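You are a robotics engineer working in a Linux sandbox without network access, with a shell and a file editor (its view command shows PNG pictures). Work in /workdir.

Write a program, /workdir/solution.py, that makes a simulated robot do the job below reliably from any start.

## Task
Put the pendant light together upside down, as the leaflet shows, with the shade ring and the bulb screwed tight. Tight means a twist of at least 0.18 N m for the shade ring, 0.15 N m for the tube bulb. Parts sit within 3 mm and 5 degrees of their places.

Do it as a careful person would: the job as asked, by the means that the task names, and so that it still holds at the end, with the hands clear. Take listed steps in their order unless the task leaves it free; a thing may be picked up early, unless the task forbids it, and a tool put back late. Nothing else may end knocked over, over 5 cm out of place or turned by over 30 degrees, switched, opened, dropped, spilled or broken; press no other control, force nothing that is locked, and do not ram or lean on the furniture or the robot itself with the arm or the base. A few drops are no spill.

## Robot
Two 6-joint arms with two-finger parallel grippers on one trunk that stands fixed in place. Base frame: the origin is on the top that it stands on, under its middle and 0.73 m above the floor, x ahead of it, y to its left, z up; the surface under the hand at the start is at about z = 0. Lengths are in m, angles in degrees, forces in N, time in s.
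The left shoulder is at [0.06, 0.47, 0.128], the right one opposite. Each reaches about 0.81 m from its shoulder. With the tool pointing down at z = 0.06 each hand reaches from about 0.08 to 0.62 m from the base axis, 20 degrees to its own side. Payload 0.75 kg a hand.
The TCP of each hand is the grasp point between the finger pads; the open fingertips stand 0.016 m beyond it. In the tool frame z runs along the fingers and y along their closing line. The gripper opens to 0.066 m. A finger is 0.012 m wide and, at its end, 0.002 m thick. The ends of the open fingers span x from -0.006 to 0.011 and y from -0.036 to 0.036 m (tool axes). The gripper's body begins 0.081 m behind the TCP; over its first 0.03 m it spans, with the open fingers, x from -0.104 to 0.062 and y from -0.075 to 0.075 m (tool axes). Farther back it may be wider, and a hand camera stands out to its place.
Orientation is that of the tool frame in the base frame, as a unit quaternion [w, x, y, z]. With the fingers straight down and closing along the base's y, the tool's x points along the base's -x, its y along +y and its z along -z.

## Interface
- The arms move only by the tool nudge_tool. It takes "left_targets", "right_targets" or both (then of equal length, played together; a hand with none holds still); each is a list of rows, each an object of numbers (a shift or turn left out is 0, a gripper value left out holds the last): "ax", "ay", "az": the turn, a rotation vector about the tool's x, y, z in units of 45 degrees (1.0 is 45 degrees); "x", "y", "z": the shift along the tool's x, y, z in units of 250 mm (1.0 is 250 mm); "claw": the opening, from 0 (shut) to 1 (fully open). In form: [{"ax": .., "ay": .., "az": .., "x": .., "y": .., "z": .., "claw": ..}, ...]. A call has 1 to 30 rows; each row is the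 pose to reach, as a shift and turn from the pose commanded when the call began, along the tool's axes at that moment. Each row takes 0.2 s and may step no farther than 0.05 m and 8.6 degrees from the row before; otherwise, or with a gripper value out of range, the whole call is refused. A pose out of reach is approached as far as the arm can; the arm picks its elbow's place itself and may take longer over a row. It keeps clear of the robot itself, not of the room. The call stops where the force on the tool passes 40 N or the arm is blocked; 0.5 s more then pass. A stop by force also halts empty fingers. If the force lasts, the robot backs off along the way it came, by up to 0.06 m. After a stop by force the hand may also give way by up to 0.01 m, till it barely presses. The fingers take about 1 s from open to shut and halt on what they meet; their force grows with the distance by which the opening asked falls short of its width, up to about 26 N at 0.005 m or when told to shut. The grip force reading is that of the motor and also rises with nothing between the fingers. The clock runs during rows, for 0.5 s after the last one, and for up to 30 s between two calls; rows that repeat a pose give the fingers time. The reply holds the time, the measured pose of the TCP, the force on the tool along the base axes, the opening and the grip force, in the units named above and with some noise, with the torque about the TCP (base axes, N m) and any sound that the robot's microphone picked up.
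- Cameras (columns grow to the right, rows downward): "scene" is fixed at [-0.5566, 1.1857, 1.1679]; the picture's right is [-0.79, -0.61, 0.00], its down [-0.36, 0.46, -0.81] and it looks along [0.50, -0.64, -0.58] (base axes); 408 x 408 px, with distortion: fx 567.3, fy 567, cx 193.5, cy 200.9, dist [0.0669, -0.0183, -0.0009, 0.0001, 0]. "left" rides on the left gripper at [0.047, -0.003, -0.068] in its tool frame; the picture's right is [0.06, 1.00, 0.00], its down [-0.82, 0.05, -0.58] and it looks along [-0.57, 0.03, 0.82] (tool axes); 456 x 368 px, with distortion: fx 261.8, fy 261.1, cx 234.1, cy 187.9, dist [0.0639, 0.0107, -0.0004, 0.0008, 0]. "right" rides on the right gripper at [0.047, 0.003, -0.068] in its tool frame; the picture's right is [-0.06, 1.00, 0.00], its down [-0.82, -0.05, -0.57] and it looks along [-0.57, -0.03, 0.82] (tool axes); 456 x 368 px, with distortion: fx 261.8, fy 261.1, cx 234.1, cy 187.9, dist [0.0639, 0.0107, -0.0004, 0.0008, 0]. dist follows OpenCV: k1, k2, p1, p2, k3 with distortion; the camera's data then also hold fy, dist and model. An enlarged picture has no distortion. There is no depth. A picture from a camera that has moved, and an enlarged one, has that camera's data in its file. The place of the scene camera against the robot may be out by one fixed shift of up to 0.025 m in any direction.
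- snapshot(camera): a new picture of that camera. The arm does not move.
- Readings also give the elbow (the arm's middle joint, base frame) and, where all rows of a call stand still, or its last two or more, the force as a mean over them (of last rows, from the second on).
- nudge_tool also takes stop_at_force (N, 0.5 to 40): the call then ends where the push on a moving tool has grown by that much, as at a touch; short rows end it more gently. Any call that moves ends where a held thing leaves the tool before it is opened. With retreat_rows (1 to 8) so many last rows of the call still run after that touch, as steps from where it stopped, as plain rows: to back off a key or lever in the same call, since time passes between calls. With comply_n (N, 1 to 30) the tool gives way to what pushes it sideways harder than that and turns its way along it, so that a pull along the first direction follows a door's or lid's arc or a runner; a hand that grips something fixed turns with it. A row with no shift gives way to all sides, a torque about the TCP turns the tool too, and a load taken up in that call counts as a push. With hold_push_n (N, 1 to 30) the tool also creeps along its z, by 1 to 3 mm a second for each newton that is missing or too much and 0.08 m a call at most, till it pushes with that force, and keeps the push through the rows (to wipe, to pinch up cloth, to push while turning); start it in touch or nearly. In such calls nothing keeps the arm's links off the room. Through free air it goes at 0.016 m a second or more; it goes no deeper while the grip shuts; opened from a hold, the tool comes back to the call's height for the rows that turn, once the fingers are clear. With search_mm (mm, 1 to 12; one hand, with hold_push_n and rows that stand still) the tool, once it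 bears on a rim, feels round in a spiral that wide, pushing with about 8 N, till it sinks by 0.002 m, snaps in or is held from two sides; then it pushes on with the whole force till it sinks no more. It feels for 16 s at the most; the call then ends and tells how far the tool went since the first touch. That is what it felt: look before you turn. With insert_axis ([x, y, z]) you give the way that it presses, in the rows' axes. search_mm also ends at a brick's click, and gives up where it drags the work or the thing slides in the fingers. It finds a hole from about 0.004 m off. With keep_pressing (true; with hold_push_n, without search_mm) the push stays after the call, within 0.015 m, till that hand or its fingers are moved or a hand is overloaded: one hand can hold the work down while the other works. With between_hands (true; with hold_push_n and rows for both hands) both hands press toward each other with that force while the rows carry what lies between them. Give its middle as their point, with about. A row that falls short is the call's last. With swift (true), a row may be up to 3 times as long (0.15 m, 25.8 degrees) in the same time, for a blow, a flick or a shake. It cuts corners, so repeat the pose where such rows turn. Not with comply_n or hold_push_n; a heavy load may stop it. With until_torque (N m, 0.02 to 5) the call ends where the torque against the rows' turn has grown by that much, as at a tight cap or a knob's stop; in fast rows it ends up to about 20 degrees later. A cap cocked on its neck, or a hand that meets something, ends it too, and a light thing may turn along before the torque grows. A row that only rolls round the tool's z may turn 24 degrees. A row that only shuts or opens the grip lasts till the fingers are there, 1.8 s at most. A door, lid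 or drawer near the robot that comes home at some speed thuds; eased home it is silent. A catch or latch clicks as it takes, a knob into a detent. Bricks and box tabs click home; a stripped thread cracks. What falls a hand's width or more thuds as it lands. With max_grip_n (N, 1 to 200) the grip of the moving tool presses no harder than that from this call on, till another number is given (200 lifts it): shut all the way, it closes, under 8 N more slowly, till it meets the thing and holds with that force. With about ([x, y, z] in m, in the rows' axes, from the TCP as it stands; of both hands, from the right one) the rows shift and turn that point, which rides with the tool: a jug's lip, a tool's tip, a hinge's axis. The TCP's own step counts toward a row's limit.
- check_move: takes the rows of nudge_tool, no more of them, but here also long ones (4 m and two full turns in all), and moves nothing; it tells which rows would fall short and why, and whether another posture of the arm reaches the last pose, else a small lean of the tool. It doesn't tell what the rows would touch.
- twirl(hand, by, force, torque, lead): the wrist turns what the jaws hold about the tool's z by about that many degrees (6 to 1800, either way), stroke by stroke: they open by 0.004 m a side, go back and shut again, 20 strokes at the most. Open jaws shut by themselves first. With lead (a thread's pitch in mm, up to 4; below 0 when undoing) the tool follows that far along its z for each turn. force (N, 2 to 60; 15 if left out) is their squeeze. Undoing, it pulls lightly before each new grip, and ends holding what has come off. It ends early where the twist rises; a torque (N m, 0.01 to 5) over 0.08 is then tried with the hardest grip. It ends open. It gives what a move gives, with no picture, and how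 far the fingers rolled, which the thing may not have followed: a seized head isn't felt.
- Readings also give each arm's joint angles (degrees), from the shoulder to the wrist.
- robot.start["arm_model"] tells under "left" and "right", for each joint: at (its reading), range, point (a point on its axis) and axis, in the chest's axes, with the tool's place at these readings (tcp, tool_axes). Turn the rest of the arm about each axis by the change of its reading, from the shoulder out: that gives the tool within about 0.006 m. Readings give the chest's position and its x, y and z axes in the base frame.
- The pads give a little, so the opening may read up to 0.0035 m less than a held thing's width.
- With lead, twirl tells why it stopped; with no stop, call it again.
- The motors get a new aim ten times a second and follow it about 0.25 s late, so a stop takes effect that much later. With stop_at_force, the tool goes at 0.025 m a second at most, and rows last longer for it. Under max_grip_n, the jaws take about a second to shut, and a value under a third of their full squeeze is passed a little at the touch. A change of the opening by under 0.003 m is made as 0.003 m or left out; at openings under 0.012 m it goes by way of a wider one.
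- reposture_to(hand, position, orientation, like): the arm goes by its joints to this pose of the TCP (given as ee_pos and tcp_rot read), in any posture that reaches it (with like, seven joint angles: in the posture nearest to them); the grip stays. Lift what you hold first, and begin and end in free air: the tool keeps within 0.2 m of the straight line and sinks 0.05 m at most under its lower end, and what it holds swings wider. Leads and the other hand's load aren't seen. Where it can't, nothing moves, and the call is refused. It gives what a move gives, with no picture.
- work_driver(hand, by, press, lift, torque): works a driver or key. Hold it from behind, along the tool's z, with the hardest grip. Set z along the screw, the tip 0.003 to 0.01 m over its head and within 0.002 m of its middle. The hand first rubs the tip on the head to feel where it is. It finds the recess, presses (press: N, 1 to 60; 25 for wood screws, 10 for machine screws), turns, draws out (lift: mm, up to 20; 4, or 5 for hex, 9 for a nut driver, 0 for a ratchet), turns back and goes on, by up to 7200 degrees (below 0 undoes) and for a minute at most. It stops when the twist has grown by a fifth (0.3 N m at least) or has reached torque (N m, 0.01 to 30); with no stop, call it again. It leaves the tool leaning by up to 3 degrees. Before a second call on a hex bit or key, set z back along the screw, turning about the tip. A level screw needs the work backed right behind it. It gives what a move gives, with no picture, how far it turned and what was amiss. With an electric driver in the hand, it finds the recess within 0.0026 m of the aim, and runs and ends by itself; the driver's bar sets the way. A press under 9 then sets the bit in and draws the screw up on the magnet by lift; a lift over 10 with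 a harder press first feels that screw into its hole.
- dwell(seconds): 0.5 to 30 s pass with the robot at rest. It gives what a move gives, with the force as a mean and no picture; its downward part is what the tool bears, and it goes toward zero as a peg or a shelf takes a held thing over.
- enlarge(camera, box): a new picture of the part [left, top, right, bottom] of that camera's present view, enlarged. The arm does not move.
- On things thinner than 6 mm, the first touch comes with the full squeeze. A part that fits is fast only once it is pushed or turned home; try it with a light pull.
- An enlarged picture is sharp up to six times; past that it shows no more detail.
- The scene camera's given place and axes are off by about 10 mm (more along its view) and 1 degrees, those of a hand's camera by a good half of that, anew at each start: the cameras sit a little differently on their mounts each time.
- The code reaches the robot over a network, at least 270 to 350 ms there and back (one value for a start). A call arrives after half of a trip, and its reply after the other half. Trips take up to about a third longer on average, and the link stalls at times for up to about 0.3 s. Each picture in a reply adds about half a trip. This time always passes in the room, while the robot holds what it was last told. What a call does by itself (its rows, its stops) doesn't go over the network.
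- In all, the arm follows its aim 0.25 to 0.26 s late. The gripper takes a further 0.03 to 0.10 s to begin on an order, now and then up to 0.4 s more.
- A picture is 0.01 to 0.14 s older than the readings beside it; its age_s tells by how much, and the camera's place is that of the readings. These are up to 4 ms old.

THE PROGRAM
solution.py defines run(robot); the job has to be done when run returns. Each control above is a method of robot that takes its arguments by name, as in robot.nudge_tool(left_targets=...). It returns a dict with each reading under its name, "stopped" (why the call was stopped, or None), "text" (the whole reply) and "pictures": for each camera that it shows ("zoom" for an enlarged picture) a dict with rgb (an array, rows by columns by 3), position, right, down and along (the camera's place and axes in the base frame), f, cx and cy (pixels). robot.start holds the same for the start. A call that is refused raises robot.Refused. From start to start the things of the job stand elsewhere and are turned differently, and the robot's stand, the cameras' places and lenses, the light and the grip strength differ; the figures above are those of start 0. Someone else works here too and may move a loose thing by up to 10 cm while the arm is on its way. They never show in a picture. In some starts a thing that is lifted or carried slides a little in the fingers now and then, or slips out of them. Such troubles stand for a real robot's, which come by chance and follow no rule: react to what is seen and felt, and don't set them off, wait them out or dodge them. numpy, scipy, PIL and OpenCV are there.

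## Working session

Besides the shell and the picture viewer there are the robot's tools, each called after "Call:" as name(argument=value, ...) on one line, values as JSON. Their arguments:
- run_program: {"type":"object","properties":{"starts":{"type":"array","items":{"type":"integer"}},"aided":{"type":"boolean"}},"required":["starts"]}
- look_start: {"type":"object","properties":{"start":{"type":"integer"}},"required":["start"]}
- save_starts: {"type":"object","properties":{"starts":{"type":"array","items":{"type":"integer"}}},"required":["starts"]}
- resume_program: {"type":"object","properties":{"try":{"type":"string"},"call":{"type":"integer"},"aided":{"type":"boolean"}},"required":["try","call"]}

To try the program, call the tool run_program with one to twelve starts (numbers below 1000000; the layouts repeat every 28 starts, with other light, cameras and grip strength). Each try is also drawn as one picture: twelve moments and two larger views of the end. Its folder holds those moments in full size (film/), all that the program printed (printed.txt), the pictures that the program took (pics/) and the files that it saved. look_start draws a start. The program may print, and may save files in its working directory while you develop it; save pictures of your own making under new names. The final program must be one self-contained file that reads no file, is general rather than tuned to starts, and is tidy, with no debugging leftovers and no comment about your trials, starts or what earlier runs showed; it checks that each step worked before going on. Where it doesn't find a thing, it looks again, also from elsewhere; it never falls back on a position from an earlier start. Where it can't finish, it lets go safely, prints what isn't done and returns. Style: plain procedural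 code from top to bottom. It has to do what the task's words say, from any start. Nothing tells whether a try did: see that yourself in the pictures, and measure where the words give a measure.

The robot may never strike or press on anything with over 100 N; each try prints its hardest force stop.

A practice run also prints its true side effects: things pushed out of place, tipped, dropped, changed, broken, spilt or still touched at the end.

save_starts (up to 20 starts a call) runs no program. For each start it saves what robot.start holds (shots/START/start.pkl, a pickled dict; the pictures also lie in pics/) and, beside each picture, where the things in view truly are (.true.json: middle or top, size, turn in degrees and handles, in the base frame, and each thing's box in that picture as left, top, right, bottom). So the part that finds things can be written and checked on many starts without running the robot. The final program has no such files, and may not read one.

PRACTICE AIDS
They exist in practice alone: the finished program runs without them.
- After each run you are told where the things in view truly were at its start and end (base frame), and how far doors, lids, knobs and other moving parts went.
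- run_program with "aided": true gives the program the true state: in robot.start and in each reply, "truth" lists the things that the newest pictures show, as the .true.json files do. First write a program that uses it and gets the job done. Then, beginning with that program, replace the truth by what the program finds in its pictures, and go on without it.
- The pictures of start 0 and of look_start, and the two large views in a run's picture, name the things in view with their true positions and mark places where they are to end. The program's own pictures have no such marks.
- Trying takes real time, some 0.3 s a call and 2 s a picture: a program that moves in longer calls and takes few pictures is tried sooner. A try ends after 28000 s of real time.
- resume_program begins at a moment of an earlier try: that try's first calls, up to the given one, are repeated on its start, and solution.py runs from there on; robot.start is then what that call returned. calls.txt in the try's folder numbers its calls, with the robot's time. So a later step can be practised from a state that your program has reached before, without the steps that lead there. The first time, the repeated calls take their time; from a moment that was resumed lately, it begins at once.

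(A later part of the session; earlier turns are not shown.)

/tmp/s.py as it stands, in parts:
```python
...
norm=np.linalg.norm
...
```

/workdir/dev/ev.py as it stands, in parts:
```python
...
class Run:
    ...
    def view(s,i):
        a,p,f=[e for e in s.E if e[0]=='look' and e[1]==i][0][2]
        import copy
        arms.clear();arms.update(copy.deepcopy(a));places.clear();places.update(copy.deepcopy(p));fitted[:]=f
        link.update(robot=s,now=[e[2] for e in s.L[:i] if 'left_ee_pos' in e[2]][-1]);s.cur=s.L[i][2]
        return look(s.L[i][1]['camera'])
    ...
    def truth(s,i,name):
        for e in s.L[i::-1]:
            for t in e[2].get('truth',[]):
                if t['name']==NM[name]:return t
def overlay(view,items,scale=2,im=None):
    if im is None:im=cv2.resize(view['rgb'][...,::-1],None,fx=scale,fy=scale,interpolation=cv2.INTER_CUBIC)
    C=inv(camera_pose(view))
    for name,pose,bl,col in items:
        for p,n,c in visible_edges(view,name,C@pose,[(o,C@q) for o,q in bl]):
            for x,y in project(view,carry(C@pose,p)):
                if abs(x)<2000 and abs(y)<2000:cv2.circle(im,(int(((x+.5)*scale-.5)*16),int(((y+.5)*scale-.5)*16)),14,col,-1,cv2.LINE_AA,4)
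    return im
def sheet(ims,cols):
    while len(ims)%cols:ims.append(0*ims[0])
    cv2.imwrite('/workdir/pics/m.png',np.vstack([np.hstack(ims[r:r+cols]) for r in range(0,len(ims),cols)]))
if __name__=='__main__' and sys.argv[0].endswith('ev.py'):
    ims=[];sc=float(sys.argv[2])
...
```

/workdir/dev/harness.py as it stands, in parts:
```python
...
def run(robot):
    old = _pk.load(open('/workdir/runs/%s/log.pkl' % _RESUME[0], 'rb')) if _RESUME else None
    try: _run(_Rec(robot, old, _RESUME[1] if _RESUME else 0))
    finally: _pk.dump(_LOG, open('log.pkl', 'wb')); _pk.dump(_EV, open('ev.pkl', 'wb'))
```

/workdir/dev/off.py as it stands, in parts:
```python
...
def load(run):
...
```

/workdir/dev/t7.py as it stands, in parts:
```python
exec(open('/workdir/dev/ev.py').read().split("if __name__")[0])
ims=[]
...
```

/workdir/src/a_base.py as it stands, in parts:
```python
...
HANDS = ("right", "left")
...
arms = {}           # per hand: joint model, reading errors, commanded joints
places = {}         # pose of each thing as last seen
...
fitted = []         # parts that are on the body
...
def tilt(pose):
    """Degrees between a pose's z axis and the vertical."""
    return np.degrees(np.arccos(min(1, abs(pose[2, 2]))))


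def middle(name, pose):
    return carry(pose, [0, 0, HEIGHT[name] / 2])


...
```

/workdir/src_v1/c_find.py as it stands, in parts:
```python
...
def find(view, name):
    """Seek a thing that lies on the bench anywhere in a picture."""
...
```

```bash
cd /workdir; for s in 1 5 7 9; do echo "== $s"; grep "found\|sought\|again bulb" runs/026_start$s/trace.txt | cut -c1-120; done; echo == 8; grep -v "claw\|found\|  hold collar\|shade" runs/026_start8/trace.txt | cut -c1-190 | head -44
```

```text
== 1
 35   57 found body [ 0.  0. 71.] t0 true [ 0  0 77] t0
 35   57 found shade [-19.8 290.5  33.5] t0 true [-15 290  34] t0
 35   57 found bulb [-23.1  88.   31.5] t87 true [ 129 -290   33] t91
 35   57 found washer [  62.8 -138.5   23.8] t0 true [  60 -140   22] t0
 35   57 found collar [ 15.4 115.3  24. ] t0 true [ 17 115  18] t0
 35   57 found ring [ -29.7 -296.8   22.9] t0 true [ -34 -302   19] t0
== 5
 35   58 found body [ 0.  0. 71.] t0 true [ 0  0 77] t0
 35   58 found shade [-44.6 230.3  33.5] t0 true [-48 230  34] t0
 35   58 found bulb [-107.8  -24.7   33.6] t89 true [-108  -25   34] t90
 35   58 found washer [  58.8 -138.3   20. ] t0 true [  60 -140   22] t0
 35   58 found collar [  12.2 -134.4   21.9] t0 true [ 135 -303   16] t24
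 35   58 found ring [  -1.5 -224.9   23.6] t0 true [   4 -222   19] t0
 71  136 sought collar [ 126.4 -305.1   16. ] t23 true [ 135 -303   16] t24
== 7
 35   58 found body [ 0.  0. 71.] t0 true [ 0  0 77] t0
 35   58 found shade [-69.7 246.7  33.5] t0 true [-67 246  34] t0
 35   58 found bulb [  11.2 -216.7   35.4] t89 true [   9 -215   34] t90
 35   58 found washer [  61.5 -141.1   23.2] t0 true [  60 -140   22] t0
 35   58 found collar [  47.6 -306.5   23.6] t0 true [  45 -304   18] t0
 35   58 found ring [ -49.7 -136.9   23.2] t0 true [ -51 -133   19] t0
== 9
 35   57 found body [ 0.  0. 71.] t0 true [ 0  0 77] t0
 35   57 found shade [-74.1 216.5  33.5] t0 true [-70 217  34] t0
 35   57 found bulb [  3.7 -74.3  49.9] t79 true [  62 -413   22] t90
 35   57 found washer [  63.  -137.7   21.1] t0 true [  60 -140   22] t0
 35   57 found collar [ 147.6 -133.    21.6] t0 true [ 146 -135   18] t0
 35   57 found ring [-100.8 -230.6   26. ] t0 true [-105 -226   19] t0
== 8
 37   77 socket left s85 n57 [-1.4  1.   1.5]
 37   77 PICK left collar True
 40   82   again collar s80 n92 [-102.5  101.3   18.5] t0 true [-101  102   18] t0
 42   84 TROUBLE none RuntimeError: the collar is no longer there ['fit_part', 'pick_up', 'look_again']
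 57  108 sought collar [-19.8 124.4  20.8] t0 true [-19 124  18] t0
 59  113 socket left s83 n50 [-0.9  0.5  1.5]
 59  113 PICK left collar True
 62  118   again collar s84 n93 [-20.3 123.2  18.5] t0 true [-19 124  18] t0
 67  133   again collar s80 n88 [-20.7 123.5  18. ] t0 true [-19 124  18] t0
 69  135   again collar s78 n86 [-20.6 123.3  17.9] t0 true [-19 124  18] t0
 77  146 SOUND ['heard: thud, thud']
 87  166   lower [  0.6   1.6 156.8] t0 true [  1   1 157] t0
111  191   lowered [ -0.1   1.2 118.7] t1 true [  0   1 119] t1 F [4.5, -7.0, 1.1]
117  199 SEAT collar s92 n39 [  0.3   1.6 118.9] t0 true [  0   0 118] t0
117  199 PICK right bulb False
121  210 TROUBLE none RuntimeError: the bulb is no longer there ['fit_part', 'make_room', 'move_aside', 'pick_up', 'look_again']
151  271 TROUBLE none RuntimeError: the bulb is not in sight ['seek']
180  331 sought bulb [  74.6 -507.1   36.1] t88 true [-685  153 -708] t90
182  338 socket left s70 n41 [-1.   1.6  1. ]
200  366   lower [  2.2   1.4 164.7] t1 true [  2   2 166] t2
206  372   lowered [  0.6   0.1 146.3] t0 true [  0   1 149] t1 F [3.0, -4.5, -0.8]
215  390 socket right s100 n48 [ 0.2 -1.1  2.5]
215  390 PICK right washer True
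219  401   again washer s90 n95 [  61.5 -142.    21.7] t0 true [  60 -140   22] t0
221  403   again washer s91 n102 [  61.6 -141.9   21.5] t0 true [  60 -140   22] t0
232  418   hold washer s98 n120 [ 3.1  0.  14.6] lean 14.8 side -0.0 | [  72.5 -141.5   78.3] t1 true [  71 -141   82] t1
234  421 STOP stopped in row 21 (right hand): the held thing left the tool; the commanded pose is now the measured one
234  426 TROUBLE s98 n120 RuntimeError: stopped in row 21 (right hand): the held thing left the tool; the commanded pose is now the measured one ['fit_part', 'put_on', 'travel', 'move', 'pla
263  478 TROUBLE none RuntimeError: the washer is not in sight ['seek']
292  529 TROUBLE none RuntimeError: the washer is not in sight ['seek']
321  580 TROUBLE none RuntimeError: the washer is not in sight ['seek']
350  631 TROUBLE none RuntimeError: the washer is not in sight ['seek']
379  682 TROUBLE none RuntimeError: the washer is not in sight ['seek']
408  734 TROUBLE none RuntimeError: the washer is not in sight ['seek']
437  785 TROUBLE none RuntimeError: the washer is not in sight ['seek']
466  836 TROUBLE none RuntimeError: the washer is not in sight ['seek']
```

```bash
cd /workdir && echo == 4; grep -A22 "PICK.* ring True" runs/026_start4/trace.txt | cut -c1-190 | head -18; echo == 10;  grep -A14 "PICK.* washer True" runs/026_start10/trace.txt | cut -c1-190| head -14; echo == 11; grep -B5 "TROUBLE" runs/026_start11/trace.txt | cut -c1-190; echo == 12;  grep -B4 "TROUBLE" runs/026_start12/trace.txt | cut -c1-190
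```

```text
== 4
185  322 PICK left ring True
188  329   again ring s80 n88 [-132.2   19.5   22.6] t0 true [-131   17   19] t0
190  333   again ring s64 n62 [-131.8   19.2   21.5] t0 true [-131   17   19] t0
194  341   claw left 0 w 0.0517 tcp [-135.9   21.8   26.7] true [-130   19   19] t0
197  345   hold ring s100 n84 [-0.6  0.1 18.7] lean 30.2 side -0.1 | [-152.8   23.7   76.7] t0 true [-156   23   79] t0
201  351   hold ring s100 n74 [-0.6  0.1 18.7] lean 30.1 side -0.2 | [ -1.8  -4.9 172.9] t1 true [ -5  -5 174] t1
204  360   hold ring s88 n60 [-0.6  0.1 18.9] lean 29.0 side 0.3 | [  2.   -0.8 155.8] t1 true [ -2  -2 158] t1
206  368   lower [ -3.2   1.  150.3] t1 true [ -6   1 152] t4
208  370   lowered [ -2.9   1.  147.4] t1 true [ -6   1 149] t4 F [1.1, -5.0, 0.4]
209  370   hold ring s100 n58 [-0.4  0.1 19.5] lean 27.5 side 0.5 | [ -2.6   1.  147. ] t2 true [ -6   1 149] t4
210  372   claw left 0.066 w 0.0658 tcp [-11.4  -0.3 157.3] true [ -7   2 145] t18
214  379 TROUBLE none RuntimeError: the ring is not seen on the body ['fit_part', 'check_seat']
215  380   claw left 0.066 w 0.0658 tcp [-51.4  93.8 219.6] true [ -7   2 145] t18
243  430 sought ring [ 263.8 -139.6   21.2] t0 true [ -7   2 145] t18
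252  443 TROUBLE none RuntimeError: the socket is not in sight ['fit_part', 'sight_socket']
253  444   claw left 0.066 w 0.0658 tcp [ 20.2 -27.1 198.9] true [ -7   2 145] t18
263  461 TROUBLE none RuntimeError: the socket is not in sight ['fit_part', 'sight_socket']
264  462   claw left 0.066 w 0.0658 tcp [ 18.8 -27.9 197. ] true [ -7   2 145] t18
== 10
168  268 PICK right washer True
172  279   again washer s88 n88 [  59.5 -141.9   22.4] t0 true [  60 -141   22] t0
176  287   again washer s88 n93 [  59.3 -142.    22.8] t0 true [  60 -141   22] t0
178  290   again washer s83 n93 [  59.1 -142.1   22.2] t0 true [  60 -141   22] t0
182  298   claw right 0 w 0.051 tcp [  65.1 -144.9   30.5] true [  60 -141   22] t0
185  301   hold washer s99 n120 [ 2.3 -0.1 13. ] lean 15.1 side -0.2 | [  68.6 -146.    79.6] t1 true [  69 -144   82] t0
190  314   hold washer s97 n117 [ 2.9 -0.  16.8] lean 14.3 side 0.1 | [  1.7  -0.1 159.9] t1 true [  1   1 161] t0
192  315   hold washer s99 n114 [ 2.9 -0.1 16.9] lean 14.7 side 0.0 | [  0.6  -2.4 162.1] t1 true [  0  -1 164] t1
193  317   lower [  1.1   0.8 152. ] t0 true [  0   2 154] t0
214  339   lowered [  0.7  -0.2 140.2] t1 true [  0   1 142] t0 F [1.3, 3.8, 1.9]
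215  339   hold washer s100 n55 [ 2.4 -0.1 17.7] lean 14.8 side -0.0 | [  0.5  -0.4 139.3] t1 true [  0   0 139] t0
220  351   hold washer s99 n111 [ 2.9 -0.1 16.6] lean 15.4 side -0.0 | [ -93.3 -343.2  224.4] t16 true [ -92 -343  225] t16
222  358 STOP stopped in row 1 (right hand): the held thing left the tool; the commanded pose is now the measured one
222  360 TROUBLE s99 n111 RuntimeError: stopped in row 1 (right hand): the held thing left the tool; the commanded pose is now the measured one ['fit_part', 'put_on', 'travel', 'move', 'play
== 11
 79  139   again bulb s70 n51 [ 125.8 -117.4   36.6] t90 true [ 110 -141   34] t90
 83  146   again bulb s77 n48 [ 125.3 -116.7   37.1] t90 true [ 110 -141   34] t90
 85  148   again bulb s81 n56 [ 126.  -115.9   36.4] t90 true [ 110 -141   34] t90
 91  157   claw right 0 w 0.0405 tcp [ 124.  -118.8   35.2] true [ 110 -142   33] t90
 94  161   hold bulb none [-59.1   0.4   3.4] lean 90.1 side -0.4 | [ 127.2 -113.4   93.2] t90 true [ 112 -140   95] t90
 94  161 TROUBLE none RuntimeError: the bulb is not seen in the fingers ['fit_part', 'make_room', 'move_aside', 'pick_up']
== 12
 86  154   hold collar none [ 1.7  0.1 15.4] lean 12.9 side 0.3 | [  2.    0.6 121.1] t1 true [  1   1 120] t4
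 87  155   claw right 0.066 w 0.0659 tcp [  1.   -4.7 127.6] true [  1   1 118] t0
 91  164 SEAT collar s93 n43 [  1.   -1.4 118.8] t0 true [  1   1 118] t0
 91  164 PICK right bulb False
 94  169 TROUBLE none RuntimeError: the bulb is no longer there ['fit_part', 'make_room', 'move_aside', 'pick_up', 'look_again']
--
126  235   again shade s98 n59 [-34.7 220.3  32.8] t0 true [-33 221  34] t0
128  237   again shade s100 n57 [-34.3 220.4  33.5] t0 true [-33 221  34] t0
136  248   claw left 0 w 0.0035 tcp [ -6.1 309.2  56.8] true [-35 222  34] t1
137  248 STOP stopped in row 5 (left hand): the held thing left the tool; the commanded pose is now the measured one
137  250 TROUBLE s100 n57 RuntimeError: stopped in row 5 (left hand): the held thing left the tool; the commanded pose is now the measured one ['fit_part', 'pick_up', 'move', 'play']
```

```bash
cd /workdir && cat > dev/t8.py <<'E'
# survey detections vs truth for given run(s): lists all accepted candidates
exec(open('/workdir/dev/ev.py').read().split("if __name__")[0])
ims=[]
for a in sys.argv[2:]:
    R=Run(a);name=sys.argv[1]
    end=[i for i in R.looks if i<=36][-1]
    R.view(end);import copy;keep=copy.deepcopy((arms,places))
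    for i in R.looks:
        if i>36:break
        v=R.view(i)
        if v['opening']<0.06:continue
        for h in HANDS:arms[h]['error']=keep[0][h]['error']
        places.clear();places.update(keep[1])
        r=find(v,name);t=np.array(R.truth(i,name)['centre'])
        if r:
            e=(middle(name,r['world'])-places['body'][:3,3]-t+[*R.truth(i,'body')['centre'][:2],0])*1000
            print(a,i,v['hand'],'s%d n%d m%.2f'%(r['share']*100,r['count'],r['merit']),e,'t%.0f'%tilt(r['world']))
            if norm(e)>20:
                im=overlay(v,[(name,r['world'],[],(0,255,0))],1.1);cv2.putText(im,'%s %d'%(a[4:],i),(3,14),0,.5,(0,255,255),1);ims.append(im)
if ims:sheet(ims[:6],3)
E
python3 dev/t8.py bulb 026_start1 026_start9 026_start11
```

```text
026_start1 8 right s96 n94 m0.74 [3.6 0.8 1.6] t90
026_start1 18 right s75 n28 m0.15 [-151.3  377.6   -0.8] t87
026_start11 12 right s98 n53 m0.69 [ 1.  -0.1  1.2] t90
026_start11 14 right s100 n114 m0.83 [1.4 0.2 0.8] t90
026_start11 31 left s100 n115 m0.73 [ 2.8 -3.1 -5.6] t90
```

View /workdir/pics/m.png

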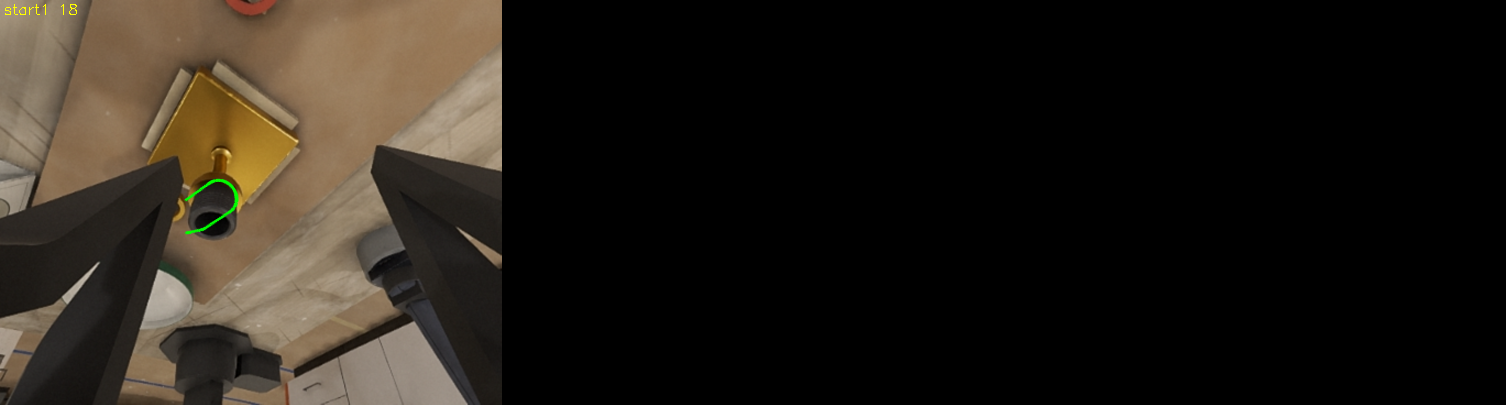

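```bash
cd /workdir && cat > dev/t8.py <<'E'
# survey detections vs truth for given run(s): merits of true / false finds
exec(open('/workdir/dev/ev.py').read().split("if __name__")[0])
import copy,multiprocessing as mp
cv2.setNumThreads(1)
def one(a):
    R=Run(a);ims=[];out=[]
    end=[i for i in R.looks if i<=36][-1]
    R.view([i for i in R.looks if i>36][0] if R.looks[-1]>36 else end);keep=copy.deepcopy((arms,places));V=[]
    for i in R.looks:
        if i>36:break
        v=R.view(i)
        if v['opening']>0.06:V.append((i,v))
    for h in HANDS:arms[h]['error']=keep[0][h]['error']
    places.clear();places.update({k:keep[1][k] for k in('body','shade')});fitted.clear()
    for name in ('bulb','washer','collar','ring'):
        T,F=[],[]
        for i,v in V:
            r=find(v,name);t=np.array(R.truth(0,name)['centre'])
            if r:
                e=(middle(name,r['world'])-places['body'][:3,3]-t+[*R.truth(0,'body')['centre'][:2],0])*1000
                (T if norm(e)<20 else F).append(int(r['merit']*100))
                if norm(e)>20:
                    im=overlay(v,[(name,r['world'],[],(0,255,0))],.8);cv2.putText(im,'%s %d %s %d'%(a[4:],i,name,r['merit']*100),(3,14),0,.5,(0,255,255),1);ims.append((r['merit'],im))
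        out.append('%s %s %s'%(name[0],sorted(T)[::-1][:3],'F%s'%sorted(F)[::-1] if F else ''))
    print(a,' | '.join(out),flush=True);return ims
with mp.Pool(2) as p:ims=sum(p.map(one,sys.argv[1:],1),[])
if ims:sheet([im for _,im in sorted(ims,key=lambda x:-x[0])][:8],4)
E
time python3 dev/t8.py $(cd runs; ls -d 026_*)
```

```text
026_start1 b [73] F[15] | w [69, 64, 62]  | c [84, 81, 73]  | r [67, 63, 60] F[14]
026_start10 b [81, 69, 45] F[31] | w [72, 71, 70]  | c [66, 60, 56] F[53, 49] | r [69, 66, 66] F[16]
026_start11 b [82, 72, 68]  | w [68, 66, 63]  | c [68, 64, 58] F[47, 44, 38] | r [77, 75, 73] F[5]
026_start12 b [82, 82, 78] F[3] | w [70, 68, 66]  | c [72, 60, 53]  | r [69, 64, 63] F[15]
026_start3 b [81, 77, 76] F[40, 33] | w [71, 70, 65]  | c [66, 64, 60] F[38, 26] | r [80, 79, 74] 
026_start2 b [85, 81, 80] F[59, 58] | w [68, 66, 65]  | c [82, 70, 67] F[17] | r [71, 68, 59] 
026_start4 b [83, 82, 67]  | w [70, 69, 68]  | c [82, 75, 73]  | r [79, 77, 74] 
026_start5 b [85, 84, 81]  | w [69, 68, 64]  | c [] F[41, 29, 28, 10] | r [57, 56, 51] 
026_start6 b [81, 81] F[48] | w [69, 66, 66]  | c [80, 70, 67]  | r [82, 78, 72] F[21]
026_start7 b [82, 79, 79]  | w [70, 66, 65]  | c [81, 66, 63] F[34, 19] | r [78, 75, 72] 
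026_start8 b [81, 69, 64] F[53] | w [70, 69, 65]  | c [80, 70, 67] F[49, 27] | r [80, 80, 78] F[10]
026_start9 b [] F[28] | w [71, 66, 66]  | c [69, 63, 57] F[48] | r [74, 71, 67] F[21]
real	1m29.092s
user	2m55.494s
sys	0m0.962s
```

View /workdir/pics/m.png

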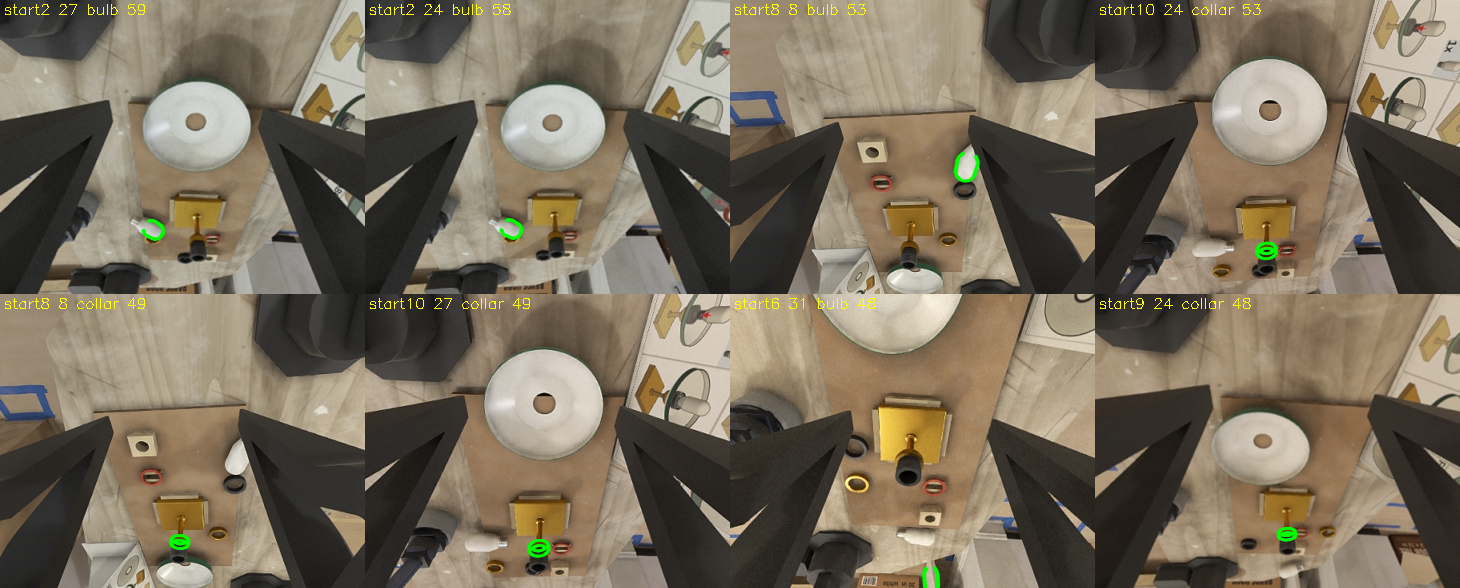

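```bash
cd /workdir && cat > dev/mv.py <<'E'
# when did things move (truth), and what was the call
import pickle,sys,numpy as np
np.set_printoptions(precision=0,suppress=True,linewidth=220)
for run in sys.argv[2:]:
    L=pickle.load(open('/workdir/runs/%s/log.pkl'%run,'rb'));last={}
    for i,(n,k,r) in enumerate(L):
        for t in r.get('truth',[]):
            c=np.array(t['centre'])*1000
            if sys.argv[1] in t['name'] and (t['name'] not in last or np.linalg.norm(c-last[t['name']])>4):
                now=[e[2] for e in L[:i+1] if 'left_ee_pos' in e[2]][-1]
                print(run,i,round(now['t']),n,t['name'],c,'t',t['tilt'],'L',np.array(now['left_ee_pos'])*1000,'R',np.array(now['right_ee_pos'])*1000)
                last[t['name']]=c
E
python3 dev/mv.py bulb 026_start8 026_start5 026_start7 026_start11 | head -24; grep -c . runs/026_start8/calls.txt; sed -n 50,58p runs/026_start8/calls.txt | cut -c1-100; ls runs/026_start8/film
```

```text
026_start8 0 0 start tube bulb [ 171. -225.   34.] t 90 L [343.  82. 238.] R [ 354. -221.  240.]
026_start8 76 146 nudge_tool tube bulb [  54. -211.   22.] t 90 L [293. 114.  30.] R [ 268. -441.  304.]
026_start8 77 148 nudge_tool tube bulb [-378.  131. -708.] t 90 L [291. 115.  48.] R [ 267. -441.  304.]
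026_start8 78 149 nudge_tool tube bulb [-370.  143. -708.] t 90 L [291. 116.  91.] R [ 267. -441.  304.]
026_start5 0 0 start tube bulb [207.  15.  34.] t 90 L [272.  99. 284.] R [ 293. -198.  263.]
026_start7 0 0 start tube bulb [ 274. -225.   34.] t 90 L [287.  20. 238.] R [ 327. -315.  315.]
026_start7 41 85 snapshot tube bulb [ 239. -250.   34.] t 90 L [270. 434. 299.] R [ 308. -315.   92.]
026_start7 42 88 nudge_tool tube bulb [ 194. -379.   22.] t 90 L [270. 434. 300.] R [ 311. -314.   68.]
026_start11 0 0 start tube bulb [ 398. -165.   34.] t 90 L [287.  31. 268.] R [ 290. -203.  285.]
026_start11 47 97 nudge_tool tube bulb [ 380. -154.   34.] t 90 L [263. 441. 301.] R [ 138. -250.   29.]
026_start11 48 99 nudge_tool tube bulb [ 375. -151.   34.] t 90 L [263. 441. 301.] R [ 138. -251.   48.]
026_start11 92 159 nudge_tool tube bulb [ 374. -153.   50.] t 91 L [262. 442. 301.] R [ 388. -136.   52.]
026_start11 93 161 nudge_tool tube bulb [ 377. -150.   95.] t 90 L [262. 442. 301.] R [ 391. -133.   96.]
026_start11 95 165 nudge_tool tube bulb [ 377. -150.  190.] t 84 L [262. 442. 301.] R [ 391. -132.  195.]
026_start11 96 168 nudge_tool tube bulb [ 198. -229.  195.] t 83 L [262. 442. 301.] R [ 186. -213.  200.]
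026_start11 97 170 nudge_tool tube bulb [ 197. -230.   87.] t 84 L [262. 442. 302.] R [ 185. -215.   92.]
026_start11 98 172 nudge_tool tube bulb [ 196. -229.   51.] t 84 L [262. 442. 302.] R [ 184. -214.   55.]
026_start11 99 173 nudge_tool tube bulb [ 195. -230.   33.] t 86 L [262. 442. 302.] R [ 184. -216.   37.]
026_start11 319 568 nudge_tool tube bulb [ 193. -231.   54.] t 90 L [261. 442. 298.] R [ 193. -230.   56.]
026_start11 320 570 nudge_tool tube bulb [ 178. -205.   94.] t 90 L [261. 442. 298.] R [ 178. -204.   96.]
026_start11 322 572 nudge_tool tube bulb [ 176. -205.  205.] t 93 L [261. 442. 298.] R [ 174. -203.  209.]
026_start11 323 576 nudge_tool tube bulb [262. -11. 244.] t 5 L [261. 442. 298.] R [265. -19. 251.]
026_start11 324 578 nudge_tool tube bulb [267.  -9. 211.] t 6 L [261. 442. 298.] R [271. -17. 218.]
026_start11 326 580 nudge_tool tube bulb [265. -14. 217.] t 3 L [261. 442. 298.] R [268. -22. 224.]
468
50 98.8 s snapshot
51 101.2 s nudge_tool
52 101.6 s snapshot
53 104.7 s nudge_tool
54 105.8 s nudge_tool
55 106.1 s snapshot
56 108.5 s nudge_tool
57 108.8 s snapshot
58 113.3 s nudge_tool
00_0s.png
01_36s.png
02_60s.png
03_108s.png
04_143s.png
05_199s.png
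06_254s.png
07_357s.png
08_451s.png
09_631s.png
10_742s.png
11_841s.png
```

```bash
cd /workdir && sed -i 's/>4):/>float(TH)):/; s/^for run in sys.argv\[2:\]:/import os;TH=os.environ.get("TH",4);UP=int(os.environ.get("UP",9999))\nfor run in sys.argv[2:]:/; s/enumerate(L):/enumerate(L[:UP]):/' dev/mv.py && TH=0.9 UP=80 python3 dev/mv.py bulb 025_start0 025_start2 025_start12 025_start9 $(cd runs; ls -d 026_*) | cut -c1-130 | sed 's/tube bulb//; s/nudge_tool/n/; s/snapshot/s/'; python3 - <<'E'
import pickle
L=pickle.load(open('/workdir/runs/026_start8/log.pkl','rb'))
for i in range(69,79):
    n,k,r=L[i]
    if n=='nudge_tool':print(i,r['t'],r['left_ee_pos'],r['left_ft_force'],r['left_grip_width'],[ (t['name'][:6],t['centre']) for t in r['truth'] if 'board' in t['name'] or 'bulb' in t['name']])
E
```

```text
025_start0 0 0 start  [ 408. -180.   34.] t 90 L [286.  33. 238.] R [ 334. -250.  240.]
025_start0 48 89 n  [ 400. -153.   33.] t 90 L [263. 439. 300.] R [ 276. -262.   28.]
025_start2 0 0 start  [178. -66.  34.] t 90 L [287.  24. 237.] R [ 289. -205.  301.]
025_start2 49 89 n  [170. -75.  34.] t 90 L [266. 450. 301.] R [ 186. -152.   32.]
025_start2 50 91 n  [144. -94.  26.] t 74 L [266. 451. 301.] R [ 186. -155.   48.]
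025_start12 0 0 start  [ 312. -168.   34.] t 90 L [347.  61. 238.] R [ 315. -160.  272.]
025_start12 51 97 n  [ 310. -168.   33.] t 90 L [271. 443. 303.] R [159. -49.  28.]
025_start12 52 99 n  [ 286. -169.   34.] t 90 L [271. 443. 303.] R [159. -53.  44.]
025_start9 0 0 start  [ 377. -423.   22.] t 90 L [287.  25. 237.] R [ 406. -348.  240.]
026_start1 0 0 start  [ 444. -300.   33.] t 91 L [342.  88. 238.] R [ 311. -166.  239.]
026_start10 0 0 start  [129. -43.  34.] t 90 L [282.  63. 271.] R [ 350. -228.  240.]
026_start10 48 94 n  [129. -35.  34.] t 90 L [255. 439. 302.] R [ 132. -192.   29.]
026_start10 49 96 n  [129. -38.  33.] t 92 L [255. 439. 302.] R [ 133. -192.   30.]
026_start10 52 99 n  [128. -38.  33.] t 92 L [255. 439. 302.] R [ 132. -191.   30.]
026_start10 76 129 n  [129. -38.  33.] t 92 L [255. 440. 302.] R [271.  44. 172.]
026_start11 0 0 start  [ 398. -165.   34.] t 90 L [287.  31. 268.] R [ 290. -203.  285.]
026_start11 47 97 n  [ 380. -154.   34.] t 90 L [263. 441. 301.] R [ 138. -250.   29.]
026_start11 48 99 n  [ 375. -151.   34.] t 90 L [263. 441. 301.] R [ 138. -251.   48.]
026_start12 0 0 start  [ 312. -168.   34.] t 90 L [347.  61. 238.] R [ 315. -160.  272.]
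026_start12 74 142 n  [ 289. -169.   34.] t 90 L [272. 443. 303.] R [313.  37. 156.]
026_start12 75 143 n  [ 286. -169.   34.] t 90 L [272. 443. 303.] R [314.  38. 156.]
026_start2 0 0 start  [178. -66.  34.] t 90 L [287.  24. 237.] R [ 289. -205.  301.]
026_start2 49 94 n  [197. -47.  34.] t 90 L [266. 451. 301.] R [ 190. -155.   29.]
026_start3 0 0 start  [ 215. -228.   34.] t 90 L [333. 116. 238.] R [ 353. -222.  240.]
026_start3 46 90 n  [ 234. -218.   34.] t 90 L [154.  -6.  24.] R [ 278. -451.  298.]
026_start3 47 92 n  [ 238. -215.   34.] t 90 L [153.  -6.  42.] R [ 278. -451.  298.]
026_start4 0 0 start  [ 172. -170.   33.] t 92 L [289. 204. 271.] R [343. -77. 238.]
026_start5 0 0 start  [207.  15.  34.] t 90 L [272.  99. 284.] R [ 293. -198.  263.]
026_start6 0 0 start  [ 293. -344.   21.] t 90 L [395. 471. 232.] R [ 399. -313.  240.]
026_start7 0 0 start  [ 274. -225.   34.] t 90 L [287.  20. 238.] R [ 327. -315.  315.]
026_start7 40 85 n  [ 272. -225.   34.] t 90 L [270. 434. 299.] R [ 308. -315.   92.]
026_start7 41 85 s  [ 239. -250.   34.] t 90 L [270. 434. 299.] R [ 308. -315.   92.]
026_start7 42 88 n  [ 194. -379.   22.] t 90 L [270. 434. 300.] R [ 311. -314.   68.]
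026_start8 0 0 start  [ 171. -225.   34.] t 90 L [343.  82. 238.] R [ 354. -221.  240.]
026_start8 76 146 n  [  54. -211.   22.] t 90 L [293. 114.  30.] R [ 268. -441.  304.]
026_start8 77 148 n  [-378.  131. -708.] t 90 L [291. 115.  48.] R [ 267. -441.  304.]
026_start8 78 149 n  [-370.  143. -708.] t 90 L [291. 116.  91.] R [ 267. -441.  304.]
026_start9 0 0 start  [ 377. -423.   22.] t 90 L [287.  25. 237.] R [ 406. -348.  240.]
70 137.4 [0.2935, 0.1135, 0.0518] [-0.1, -1.3, 0.7] 0.066 [('tube b', [0.171, -0.225, 0.034]), ('light ', [0.315, -0.01, 0.017]), ('panel ', [0.165, -0.01, -0.222])]
71 138.5 [0.2913, 0.1149, 0.0502] [-1.0, 1.9, 1.2] 0.066 [('tube b', [0.171, -0.225, 0.034]), ('light ', [0.315, -0.01, 0.017]), ('panel ', [0.165, -0.01, -0.222])]
72 139.6 [0.291, 0.1143, 0.05] [-0.6, 1.1, 0.7] 0.066 [('tube b', [0.171, -0.225, 0.034]), ('light ', [0.315, -0.01, 0.017]), ('panel ', [0.165, -0.01, -0.222])]
73 140.6 [0.2928, 0.1125, 0.0496] [0.6, -0.2, 1.0] 0.066 [('tube b', [0.171, -0.225, 0.034]), ('light ', [0.315, -0.01, 0.017]), ('panel ', [0.165, -0.01, -0.222])]
74 141.8 [0.2923, 0.1137, 0.0491] [0.1, -0.1, 0.4] 0.066 [('tube b', [0.171, -0.225, 0.034]), ('light ', [0.315, -0.01, 0.017]), ('panel ', [0.165, -0.01, -0.222])]
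75 143.5 [0.2924, 0.1138, 0.0308] [0.3, -1.0, 1.5] 0.066 [('tube b', [0.171, -0.225, 0.034]), ('light ', [0.315, -0.01, 0.017]), ('panel ', [0.165, -0.01, -0.222])]
76 145.5 [0.2927, 0.1137, 0.0299] [-2.0, 1.4, 4.8] 0.0508 [('tube b', [0.054, -0.211, 0.022]), ('light ', [0.315, -0.01, 0.017]), ('panel ', [0.165, -0.01, -0.222])]
77 147.6 [0.2914, 0.1152, 0.0483] [0.5, -0.6, -3.4] 0.0506 [('tube b', [-0.378, 0.131, -0.708]), ('light ', [0.315, -0.01, 0.017]), ('panel ', [0.165, -0.01, -0.222])]
78 149.1 [0.2914, 0.1164, 0.0914] [-0.2, 0.5, -3.4] 0.0506 [('tube b', [-0.37, 0.143, -0.708]), ('light ', [0.315, -0.01, 0.017]), ('panel ', [0.165, -0.01, -0.222])]
```

```bash
cd /workdir && cat > /tmp/a.py <<'E'
import pickle,sys,numpy as np
np.set_printoptions(precision=0,suppress=True,linewidth=220)
for run in ['025_start0','025_start12','026_start2','026_start3','026_start4','026_start5','026_start6','026_start10','026_start11','026_start12']:
    L=pickle.load(open('/workdir/runs/%s/log.pkl'%run,'rb'));last=None;out=[]
    for i,(n,k,r) in enumerate(L):
        rows=k.get('left_targets') or k.get('right_targets')
        if rows and rows[0].get('claw')==0 and i>36:
            h='left' if 'left_targets' in k else 'right'
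            out.append('G%d(z%.0f F%.0f)'%(i,r[h+'_ee_pos'][2]*1000,r[h+'_ft_force'][2]))
        for t in r.get('truth',[]):
            if 'bulb' in t['name']:
                c=np.array(t['centre'])*1000
                if last is not None and c[2]>40:break
                if last is not None and np.linalg.norm(c-last)>1.5:out.append('m%d:%.0f'%(i,np.linalg.norm(c-last)))
                if last is None:print(run,{k:v for k,v in t.items() if k not in('box','name')})
                if last is None or np.linalg.norm(c-last)>1.5:last=c
    print('  ',' '.join(out[:18]))
E
python3 /tmp/a.py | cut -c1-260
```

```text
025_start0 {'centre': [0.408, -0.18, 0.034], 'size': [0.043, 0.043, 0.11], 'yaw': 105.0, 'tilt': 90, 'foot_top_z': [0.012, 0.055]}
   G48(z28 F4) m48:28 G67(z28 F4) G114(z57 F6) G158(z28 F2) G193(z33 F8) G226(z159 F0) G237(z154 F0) G246(z158 F-1) G254(z157 F0) G262(z155 F-2) G271(z156 F4) G298(z32 F2) G324(z204 F0) G337(z205 F1) G344(z204 F2) G357(z203 F1)
025_start12 {'centre': [0.312, -0.168, 0.034], 'size': [0.043, 0.043, 0.11], 'yaw': -89.0, 'tilt': 90, 'foot_top_z': [0.012, 0.055]}
   G51(z28 F5) m51:2 m52:24 G96(z36 F5) m104:225 G120(z58 F2) G158(z28 F2) G207(z31 F2) G259(z153 F1)
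026_start2 {'centre': [0.178, -0.066, 0.034], 'size': [0.043, 0.043, 0.11], 'yaw': 136.0, 'tilt': 90, 'foot_top_z': [0.012, 0.055]}
   G49(z29 F4) m49:27 G86(z38 F5) m94:135 G109(z56 F5) G150(z35 F5) G188(z34 F3) G222(z159 F1) G236(z164 F4) G243(z159 F-0) G251(z161 F-3) G261(z161 F1) G290(z34 F4) m290:3 G321(z193 F0) G328(z191 F-0) G340(z194 F0) G351(z195 F4)
026_start3 {'centre': [0.215, -0.228, 0.034], 'size': [0.043, 0.043, 0.11], 'yaw': 118.0, 'tilt': 90, 'foot_top_z': [0.012, 0.055]}
   G46(z24 F7) m46:21 m47:5 G96(z58 F1) G137(z27 F2) G180(z34 F5) G213(z151 F0) G224(z146 F1) G235(z148 F0) G246(z152 F-1) G263(z154 F2) G296(z23 F1) G334(z188 F3) G343(z190 F1) G355(z190 F0) G367(z188 F1)
026_start4 {'centre': [0.172, -0.17, 0.033], 'size': [0.043, 0.043, 0.11], 'yaw': 44.0, 'tilt': 92, 'foot_top_z': [0.006, 0.061]}
   G49(z30 F8) G89(z37 F1) m97:64 m98:3 G112(z58 F2) G151(z37 F3) G194(z29 F6)
026_start5 {'centre': [0.207, 0.015, 0.034], 'size': [0.043, 0.043, 0.11], 'yaw': 116.0, 'tilt': 90, 'foot_top_z': [0.012, 0.055]}
   G84(z29 F7) m84:4
026_start6 {'centre': [0.293, -0.344, 0.021], 'size': [0.043, 0.043, 0.11], 'yaw': -99.0, 'tilt': 90, 'foot_top_z': [-0.006, 0.047]}
   G47(z30 F6) G101(z57 F4) G139(z34 F5) G188(z32 F4) G222(z157 F2) G231(z158 F0) G238(z156 F0) G252(z156 F-0) G266(z156 F-0) G299(z25 F9) m299:4 G332(z192 F-0) G344(z197 F0) G351(z193 F2) G358(z192 F-1)
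026_start10 {'centre': [0.129, -0.043, 0.034], 'size': [0.043, 0.043, 0.11], 'yaw': 70.0, 'tilt': 90, 'foot_top_z': [0.012, 0.055]}
   m48:8 m49:3 G54(z30 F6) G121(z36 F6) m129:341 G143(z58 F2) G182(z32 F4)
026_start11 {'centre': [0.398, -0.165, 0.034], 'size': [0.043, 0.043, 0.11], 'yaw': -121.0, 'tilt': 90, 'foot_top_z': [0.012, 0.055]}
   G47(z29 F4) m47:21 m48:6 G91(z35 F3) m99:197 G115(z58 F2) G163(z34 F4) G204(z31 F2) G235(z156 F-1) G243(z156 F0) G250(z154 F2) G264(z155 F0) G278(z160 F0) G288(z155 F0) m307:2 G318(z35 F4) G351(z190 F-0) G363(z193 F2)
026_start12 {'centre': [0.312, -0.168, 0.034], 'size': [0.043, 0.043, 0.11], 'yaw': -89.0, 'tilt': 90, 'foot_top_z': [0.012, 0.055]}
   G53(z26 F0) m74:23 m75:3 G109(z34 F4) m117:226 m118:2 G136(z57 F2) G158(z59 F3) G200(z28 F3) G254(z29 F6) G289(z156 F0) G299(z156 F-0) G307(z154 F0) G318(z154 F3) G334(z158 F1) G367(z12 F2) m367:2 G402(z190 F1)
```

```bash
cd /workdir && cat > dev/lg.py <<'E'
# lg.py run first last name : call log with the truth of one thing
import pickle,sys,numpy as np
np.set_printoptions(precision=1,suppress=True,linewidth=220)
L=pickle.load(open('/workdir/runs/%s/log.pkl'%sys.argv[1],'rb'))
for i in range(int(sys.argv[2]),int(sys.argv[3])+1):
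    n,k,r=L[i]
    if n!='nudge_tool':continue
    h='left' if 'left_targets' in k else 'right';rows=k[h+'_targets'];last=rows[-1]
    t=[t for t in r.get('truth',[]) if sys.argv[4] in t['name']]
    print(i,h[0],len(rows),np.array([last[c] for c in 'xyz'])*250,np.array(r[h+'_ee_pos'])*1000,'F',r[h+'_ft_force'],'w%.1f g%.0f'%(r[h+'_grip_width']*1000,r[h+'_gripper_force']),*([(np.array(t[0]['centre'])*1000).astype(int),'t%d'%t[0]['tilt']] if t else []),'STOP'*bool(r['stopped']))
E
python3 dev/lg.py 026_start12 130 138 enamel; python3 dev/lg.py 026_start12 155 161 enamel; echo; python3 dev/lg.py 025_start9 103 108 enamel; echo;  python3 dev/lg.py 026_start10 193 222 washer | sed -n '1,3p;12,30p'; grep -h "claw.* 0 w 0.00" runs/026_*/trace.txt | cut -c1-90
```

```text
130 l 1 [ 0.3  2.3 -0. ] [310.2 348.2  77.1] F [-0.2, 0.4, 1.0] w25.6 g0 [282 261  34] t0 
131 l 1 [-1.2 -0.3 -0. ] [311.5 348.1  77.2] F [0.7, -1.1, 0.4] w25.6 g0 [282 261  34] t0 
132 l 4 [ 1.8 -1.4 19.2] [312.1 345.8  59.5] F [0.8, -1.5, 2.7] w25.6 g0 [282 261  34] t0 
133 l 1 [ 1.7  1.4 -0. ] [309.5 347.1  57.2] F [0.8, -0.3, 0.8] w25.6 g0 [282 261  34] t0 
134 l 1 [-1.8  0.5 -0. ] [310.  348.3  57. ] F [-1.1, -0.4, 0.0] w25.6 g0 [282 261  34] t0 
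135 l 1 [-1.3 -0.8 -0. ] [310.9 348.1  57.1] F [-1.5, 0.2, 0.6] w25.6 g0 [282 261  34] t0 
136 l 1 [-0.  0.  0.] [312.  346.5  57.4] F [0.2, -0.8, 1.5] w3.5 g33 [280 262  34] t1 
137 l 5 [ -1.9   0.8 -27.5] [309.9 348.9  79. ] F [0.9, -0.1, -1.7] w0.0 g26 [278 267  34] t0 STOP
138 l 1 [ 0.  0. -0.] [310.4 348.6  79.2] F [1.6, -0.7, 0.2] w25.9 g0 [278 267  34] t0 
156 l 2 [ 0.8 -0.6 17. ] [328.7 342.5  78.2] F [0.1, -0.1, 1.2] w25.9 g0 [278 267  34] t0 
157 l 4 [-0.4 -0.6 19.6] [330.  341.6  59.6] F [0.6, 0.5, 1.9] w25.9 g0 [278 267  34] t0 
158 l 1 [0. 0. 0.] [329.3 341.4  59. ] F [0.5, 0.3, 3.2] w2.6 g33 [279 268  34] t0 
159 l 5 [ -3.2   4.3 -27.8] [328.  344.2  78.3] F [0.6, -0.5, -4.4] w2.6 g33 [279 270  51] t1 
160 l 3 [ -4.   -2.1 -40.6] [330.2 341.9 119. ] F [0.4, -0.4, -4.6] w2.6 g33 [281 268  91] t1 

103 l 1 [ 1.   0.9 -0. ] [253.3 299.6  76.5] F [1.4, -2.1, 0.2] w25.8 g0 [245 207  34] t0 
104 l 3 [ 2.2 -3.6 18.9] [253.  298.9  59.6] F [0.8, 0.5, 0.9] w25.8 g0 [245 207  34] t0 
105 l 1 [-0.  0.  0.] [252.4 297.9  58.7] F [2.1, -0.1, 2.3] w2.4 g33 [245 208  34] t0 
106 l 5 [ -4.1  -0.8 -27.2] [250.4 301.8  76.8] F [1.1, -0.1, -4.4] w2.4 g33 [242 213  49] t1 
107 l 3 [ -5.6   1.2 -42.3] [254.8 299.5 120. ] F [0.3, -0.3, -2.7] w0.0 g26 [243 221  34] t0 STOP
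108 l 6 [  -5.     3.1 -105.7] [254.9 300.5 220.5] F [0.5, -0.7, -1.8] w0.0 g25 [243 221  34] t0 

193 r 1 [-0.8 -0.   1. ] [263.5  36.5 167.8] F [3.0, 7.2, 1.2] w51.0 g32 [265  43 154] t0 
194 r 1 [-1.5 -0.4 -0. ] [262.3  34.9 166.5] F [0.9, 1.2, 0.1] w51.0 g33 [264  41 152] t0 
195 r 1 [ 0.9 -0.2 -0. ] [262.2  35.  167. ] F [-0.6, -2.5, -1.4] w51.0 g33 [264  41 153] t0 
204 r 1 [ 0.8  0.6 -0. ] [264.8  37.  165.2] F [0.5, 1.4, 0.3] w51.0 g33 [267  43 151] t1 
205 r 1 [-2.5 -1.4 -0. ] [262.   35.8 164.6] F [-1.3, -2.2, -2.3] w51.0 g33 [264  42 151] t0 
206 r 1 [-1.1  0.   3.9] [262.5  37.8 165.4] F [1.2, 3.7, 0.9] w51.0 g33 [264  44 151] t1 
207 r 1 [-2.2  1.2 -0. ] [262.7  35.3 163.3] F [0.8, 2.0, 0.2] w51.0 g32 [265  42 149] t1 
208 r 1 [-0.1 -0.5 -0. ] [262.7  35.2 163.3] F [0.4, 2.6, 0.4] w51.0 g32 [265  41 149] t1 
209 r 1 [ 0.6 -0.7 -0. ] [262.2  35.2 161.9] F [1.5, 5.5, 2.1] w51.0 g32 [264  41 148] t0 
210 r 1 [-1.   0.   3.9] [262.4  35.7 159.8] F [1.9, 4.9, 0.9] w51.0 g32 [264  42 146] t1 
211 r 1 [-1.   0.   3.9] [262.1  35.7 157.2] F [2.3, 3.4, 2.4] w51.0 g33 [264  42 143] t1 
212 r 1 [-1.   0.   3.9] [262.4  35.6 156.9] F [2.1, 2.3, 5.6] w51.0 g33 [265  42 143] t1 
213 r 1 [-1.   0.   3.9] [262.6  35.3 156.7] F [1.1, 2.1, 8.6] w51.0 g32 [265  42 143] t1 
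214 r 1 [-1.   0.   3.9] [262.9  35.3 155.9] F [1.3, 3.8, 1.9] w51.0 g32 [265  42 142] t0 
216 r 5 [ 11.3  -0.5 -31.4] [261.5  35.8 178.5] F [-2.0, -5.6, -1.6] w51.0 g32 [264  42 164] t0 
217 r 2 [  6.2  -0.1 -20.2] [261.7  36.5 201.4] F [-2.9, -6.5, -3.2] w51.0 g32 [264  43 187] t1 
218 r 28 [-280.4  104.  -111.2] [ 186.1 -268.   236.5] F [1.5, 3.2, 1.4] w51.0 g32 [ 181 -268  221] t18 
219 r 3 [ 19.4 -29.6  -4.4] [ 178.9 -303.4  240.4] F [0.4, 2.5, 1.4] w51.0 g33 [ 173 -302  225] t16 
221 r 28 [-56.2 314.6  41.8] [253.8   2.4 197.7] F [-2.6, -5.5, -2.1] w44.8 g0 [256   9 174] t4 
222 r 3 [ 24.8 -20.6  11.6] [254.2   5.2 198.2] F [0.6, 1.1, 0.1] w0.0 g19 [257  20 139] t22 STOP
143  229   claw left 0 w 0.0038 tcp [ 11.7 390.8  55.4] true [  7 296  34] t1
115  204   claw left 0 w 0.0034 tcp [ 24.1 349.8  56.5] true [-10 264  34] t0
136  248   claw left 0 w 0.0035 tcp [ -6.1 309.2  56.8] true [-35 222  34] t1
158  286   claw left 0 w 0.0026 tcp [ 11.4 304.1  57.8] true [-36 228  34] t0
109  188   claw left 0 w 0.0035 tcp [-19.7 373.3  53.4] true [-22 281  35] t2
 96  154   claw left 0 w 0.0025 tcp [ 25.6 388.8  58.6] true [ -4 302  34] t1
112  200   claw left 0 w 0.0025 tcp [ 29.3 382.   56.1] true [ 26 290  34] t0
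101  166   claw left 0 w 0.0024 tcp [-12.6 332.9  57.4] true [-31 243  34] t1
190  351   claw left 0 w 0.0023 tcp [ 15.7 377.5  56.9] true [ 19 286  34] t1
```

```bash
cd /workdir && python3 dev/ev.py 4 0.85 026_start4 201 204 209 214 026_start10 190 192 215 026_start8 85 197 026_start12 72 026_start3 205 310
```

```text
(no output)
```

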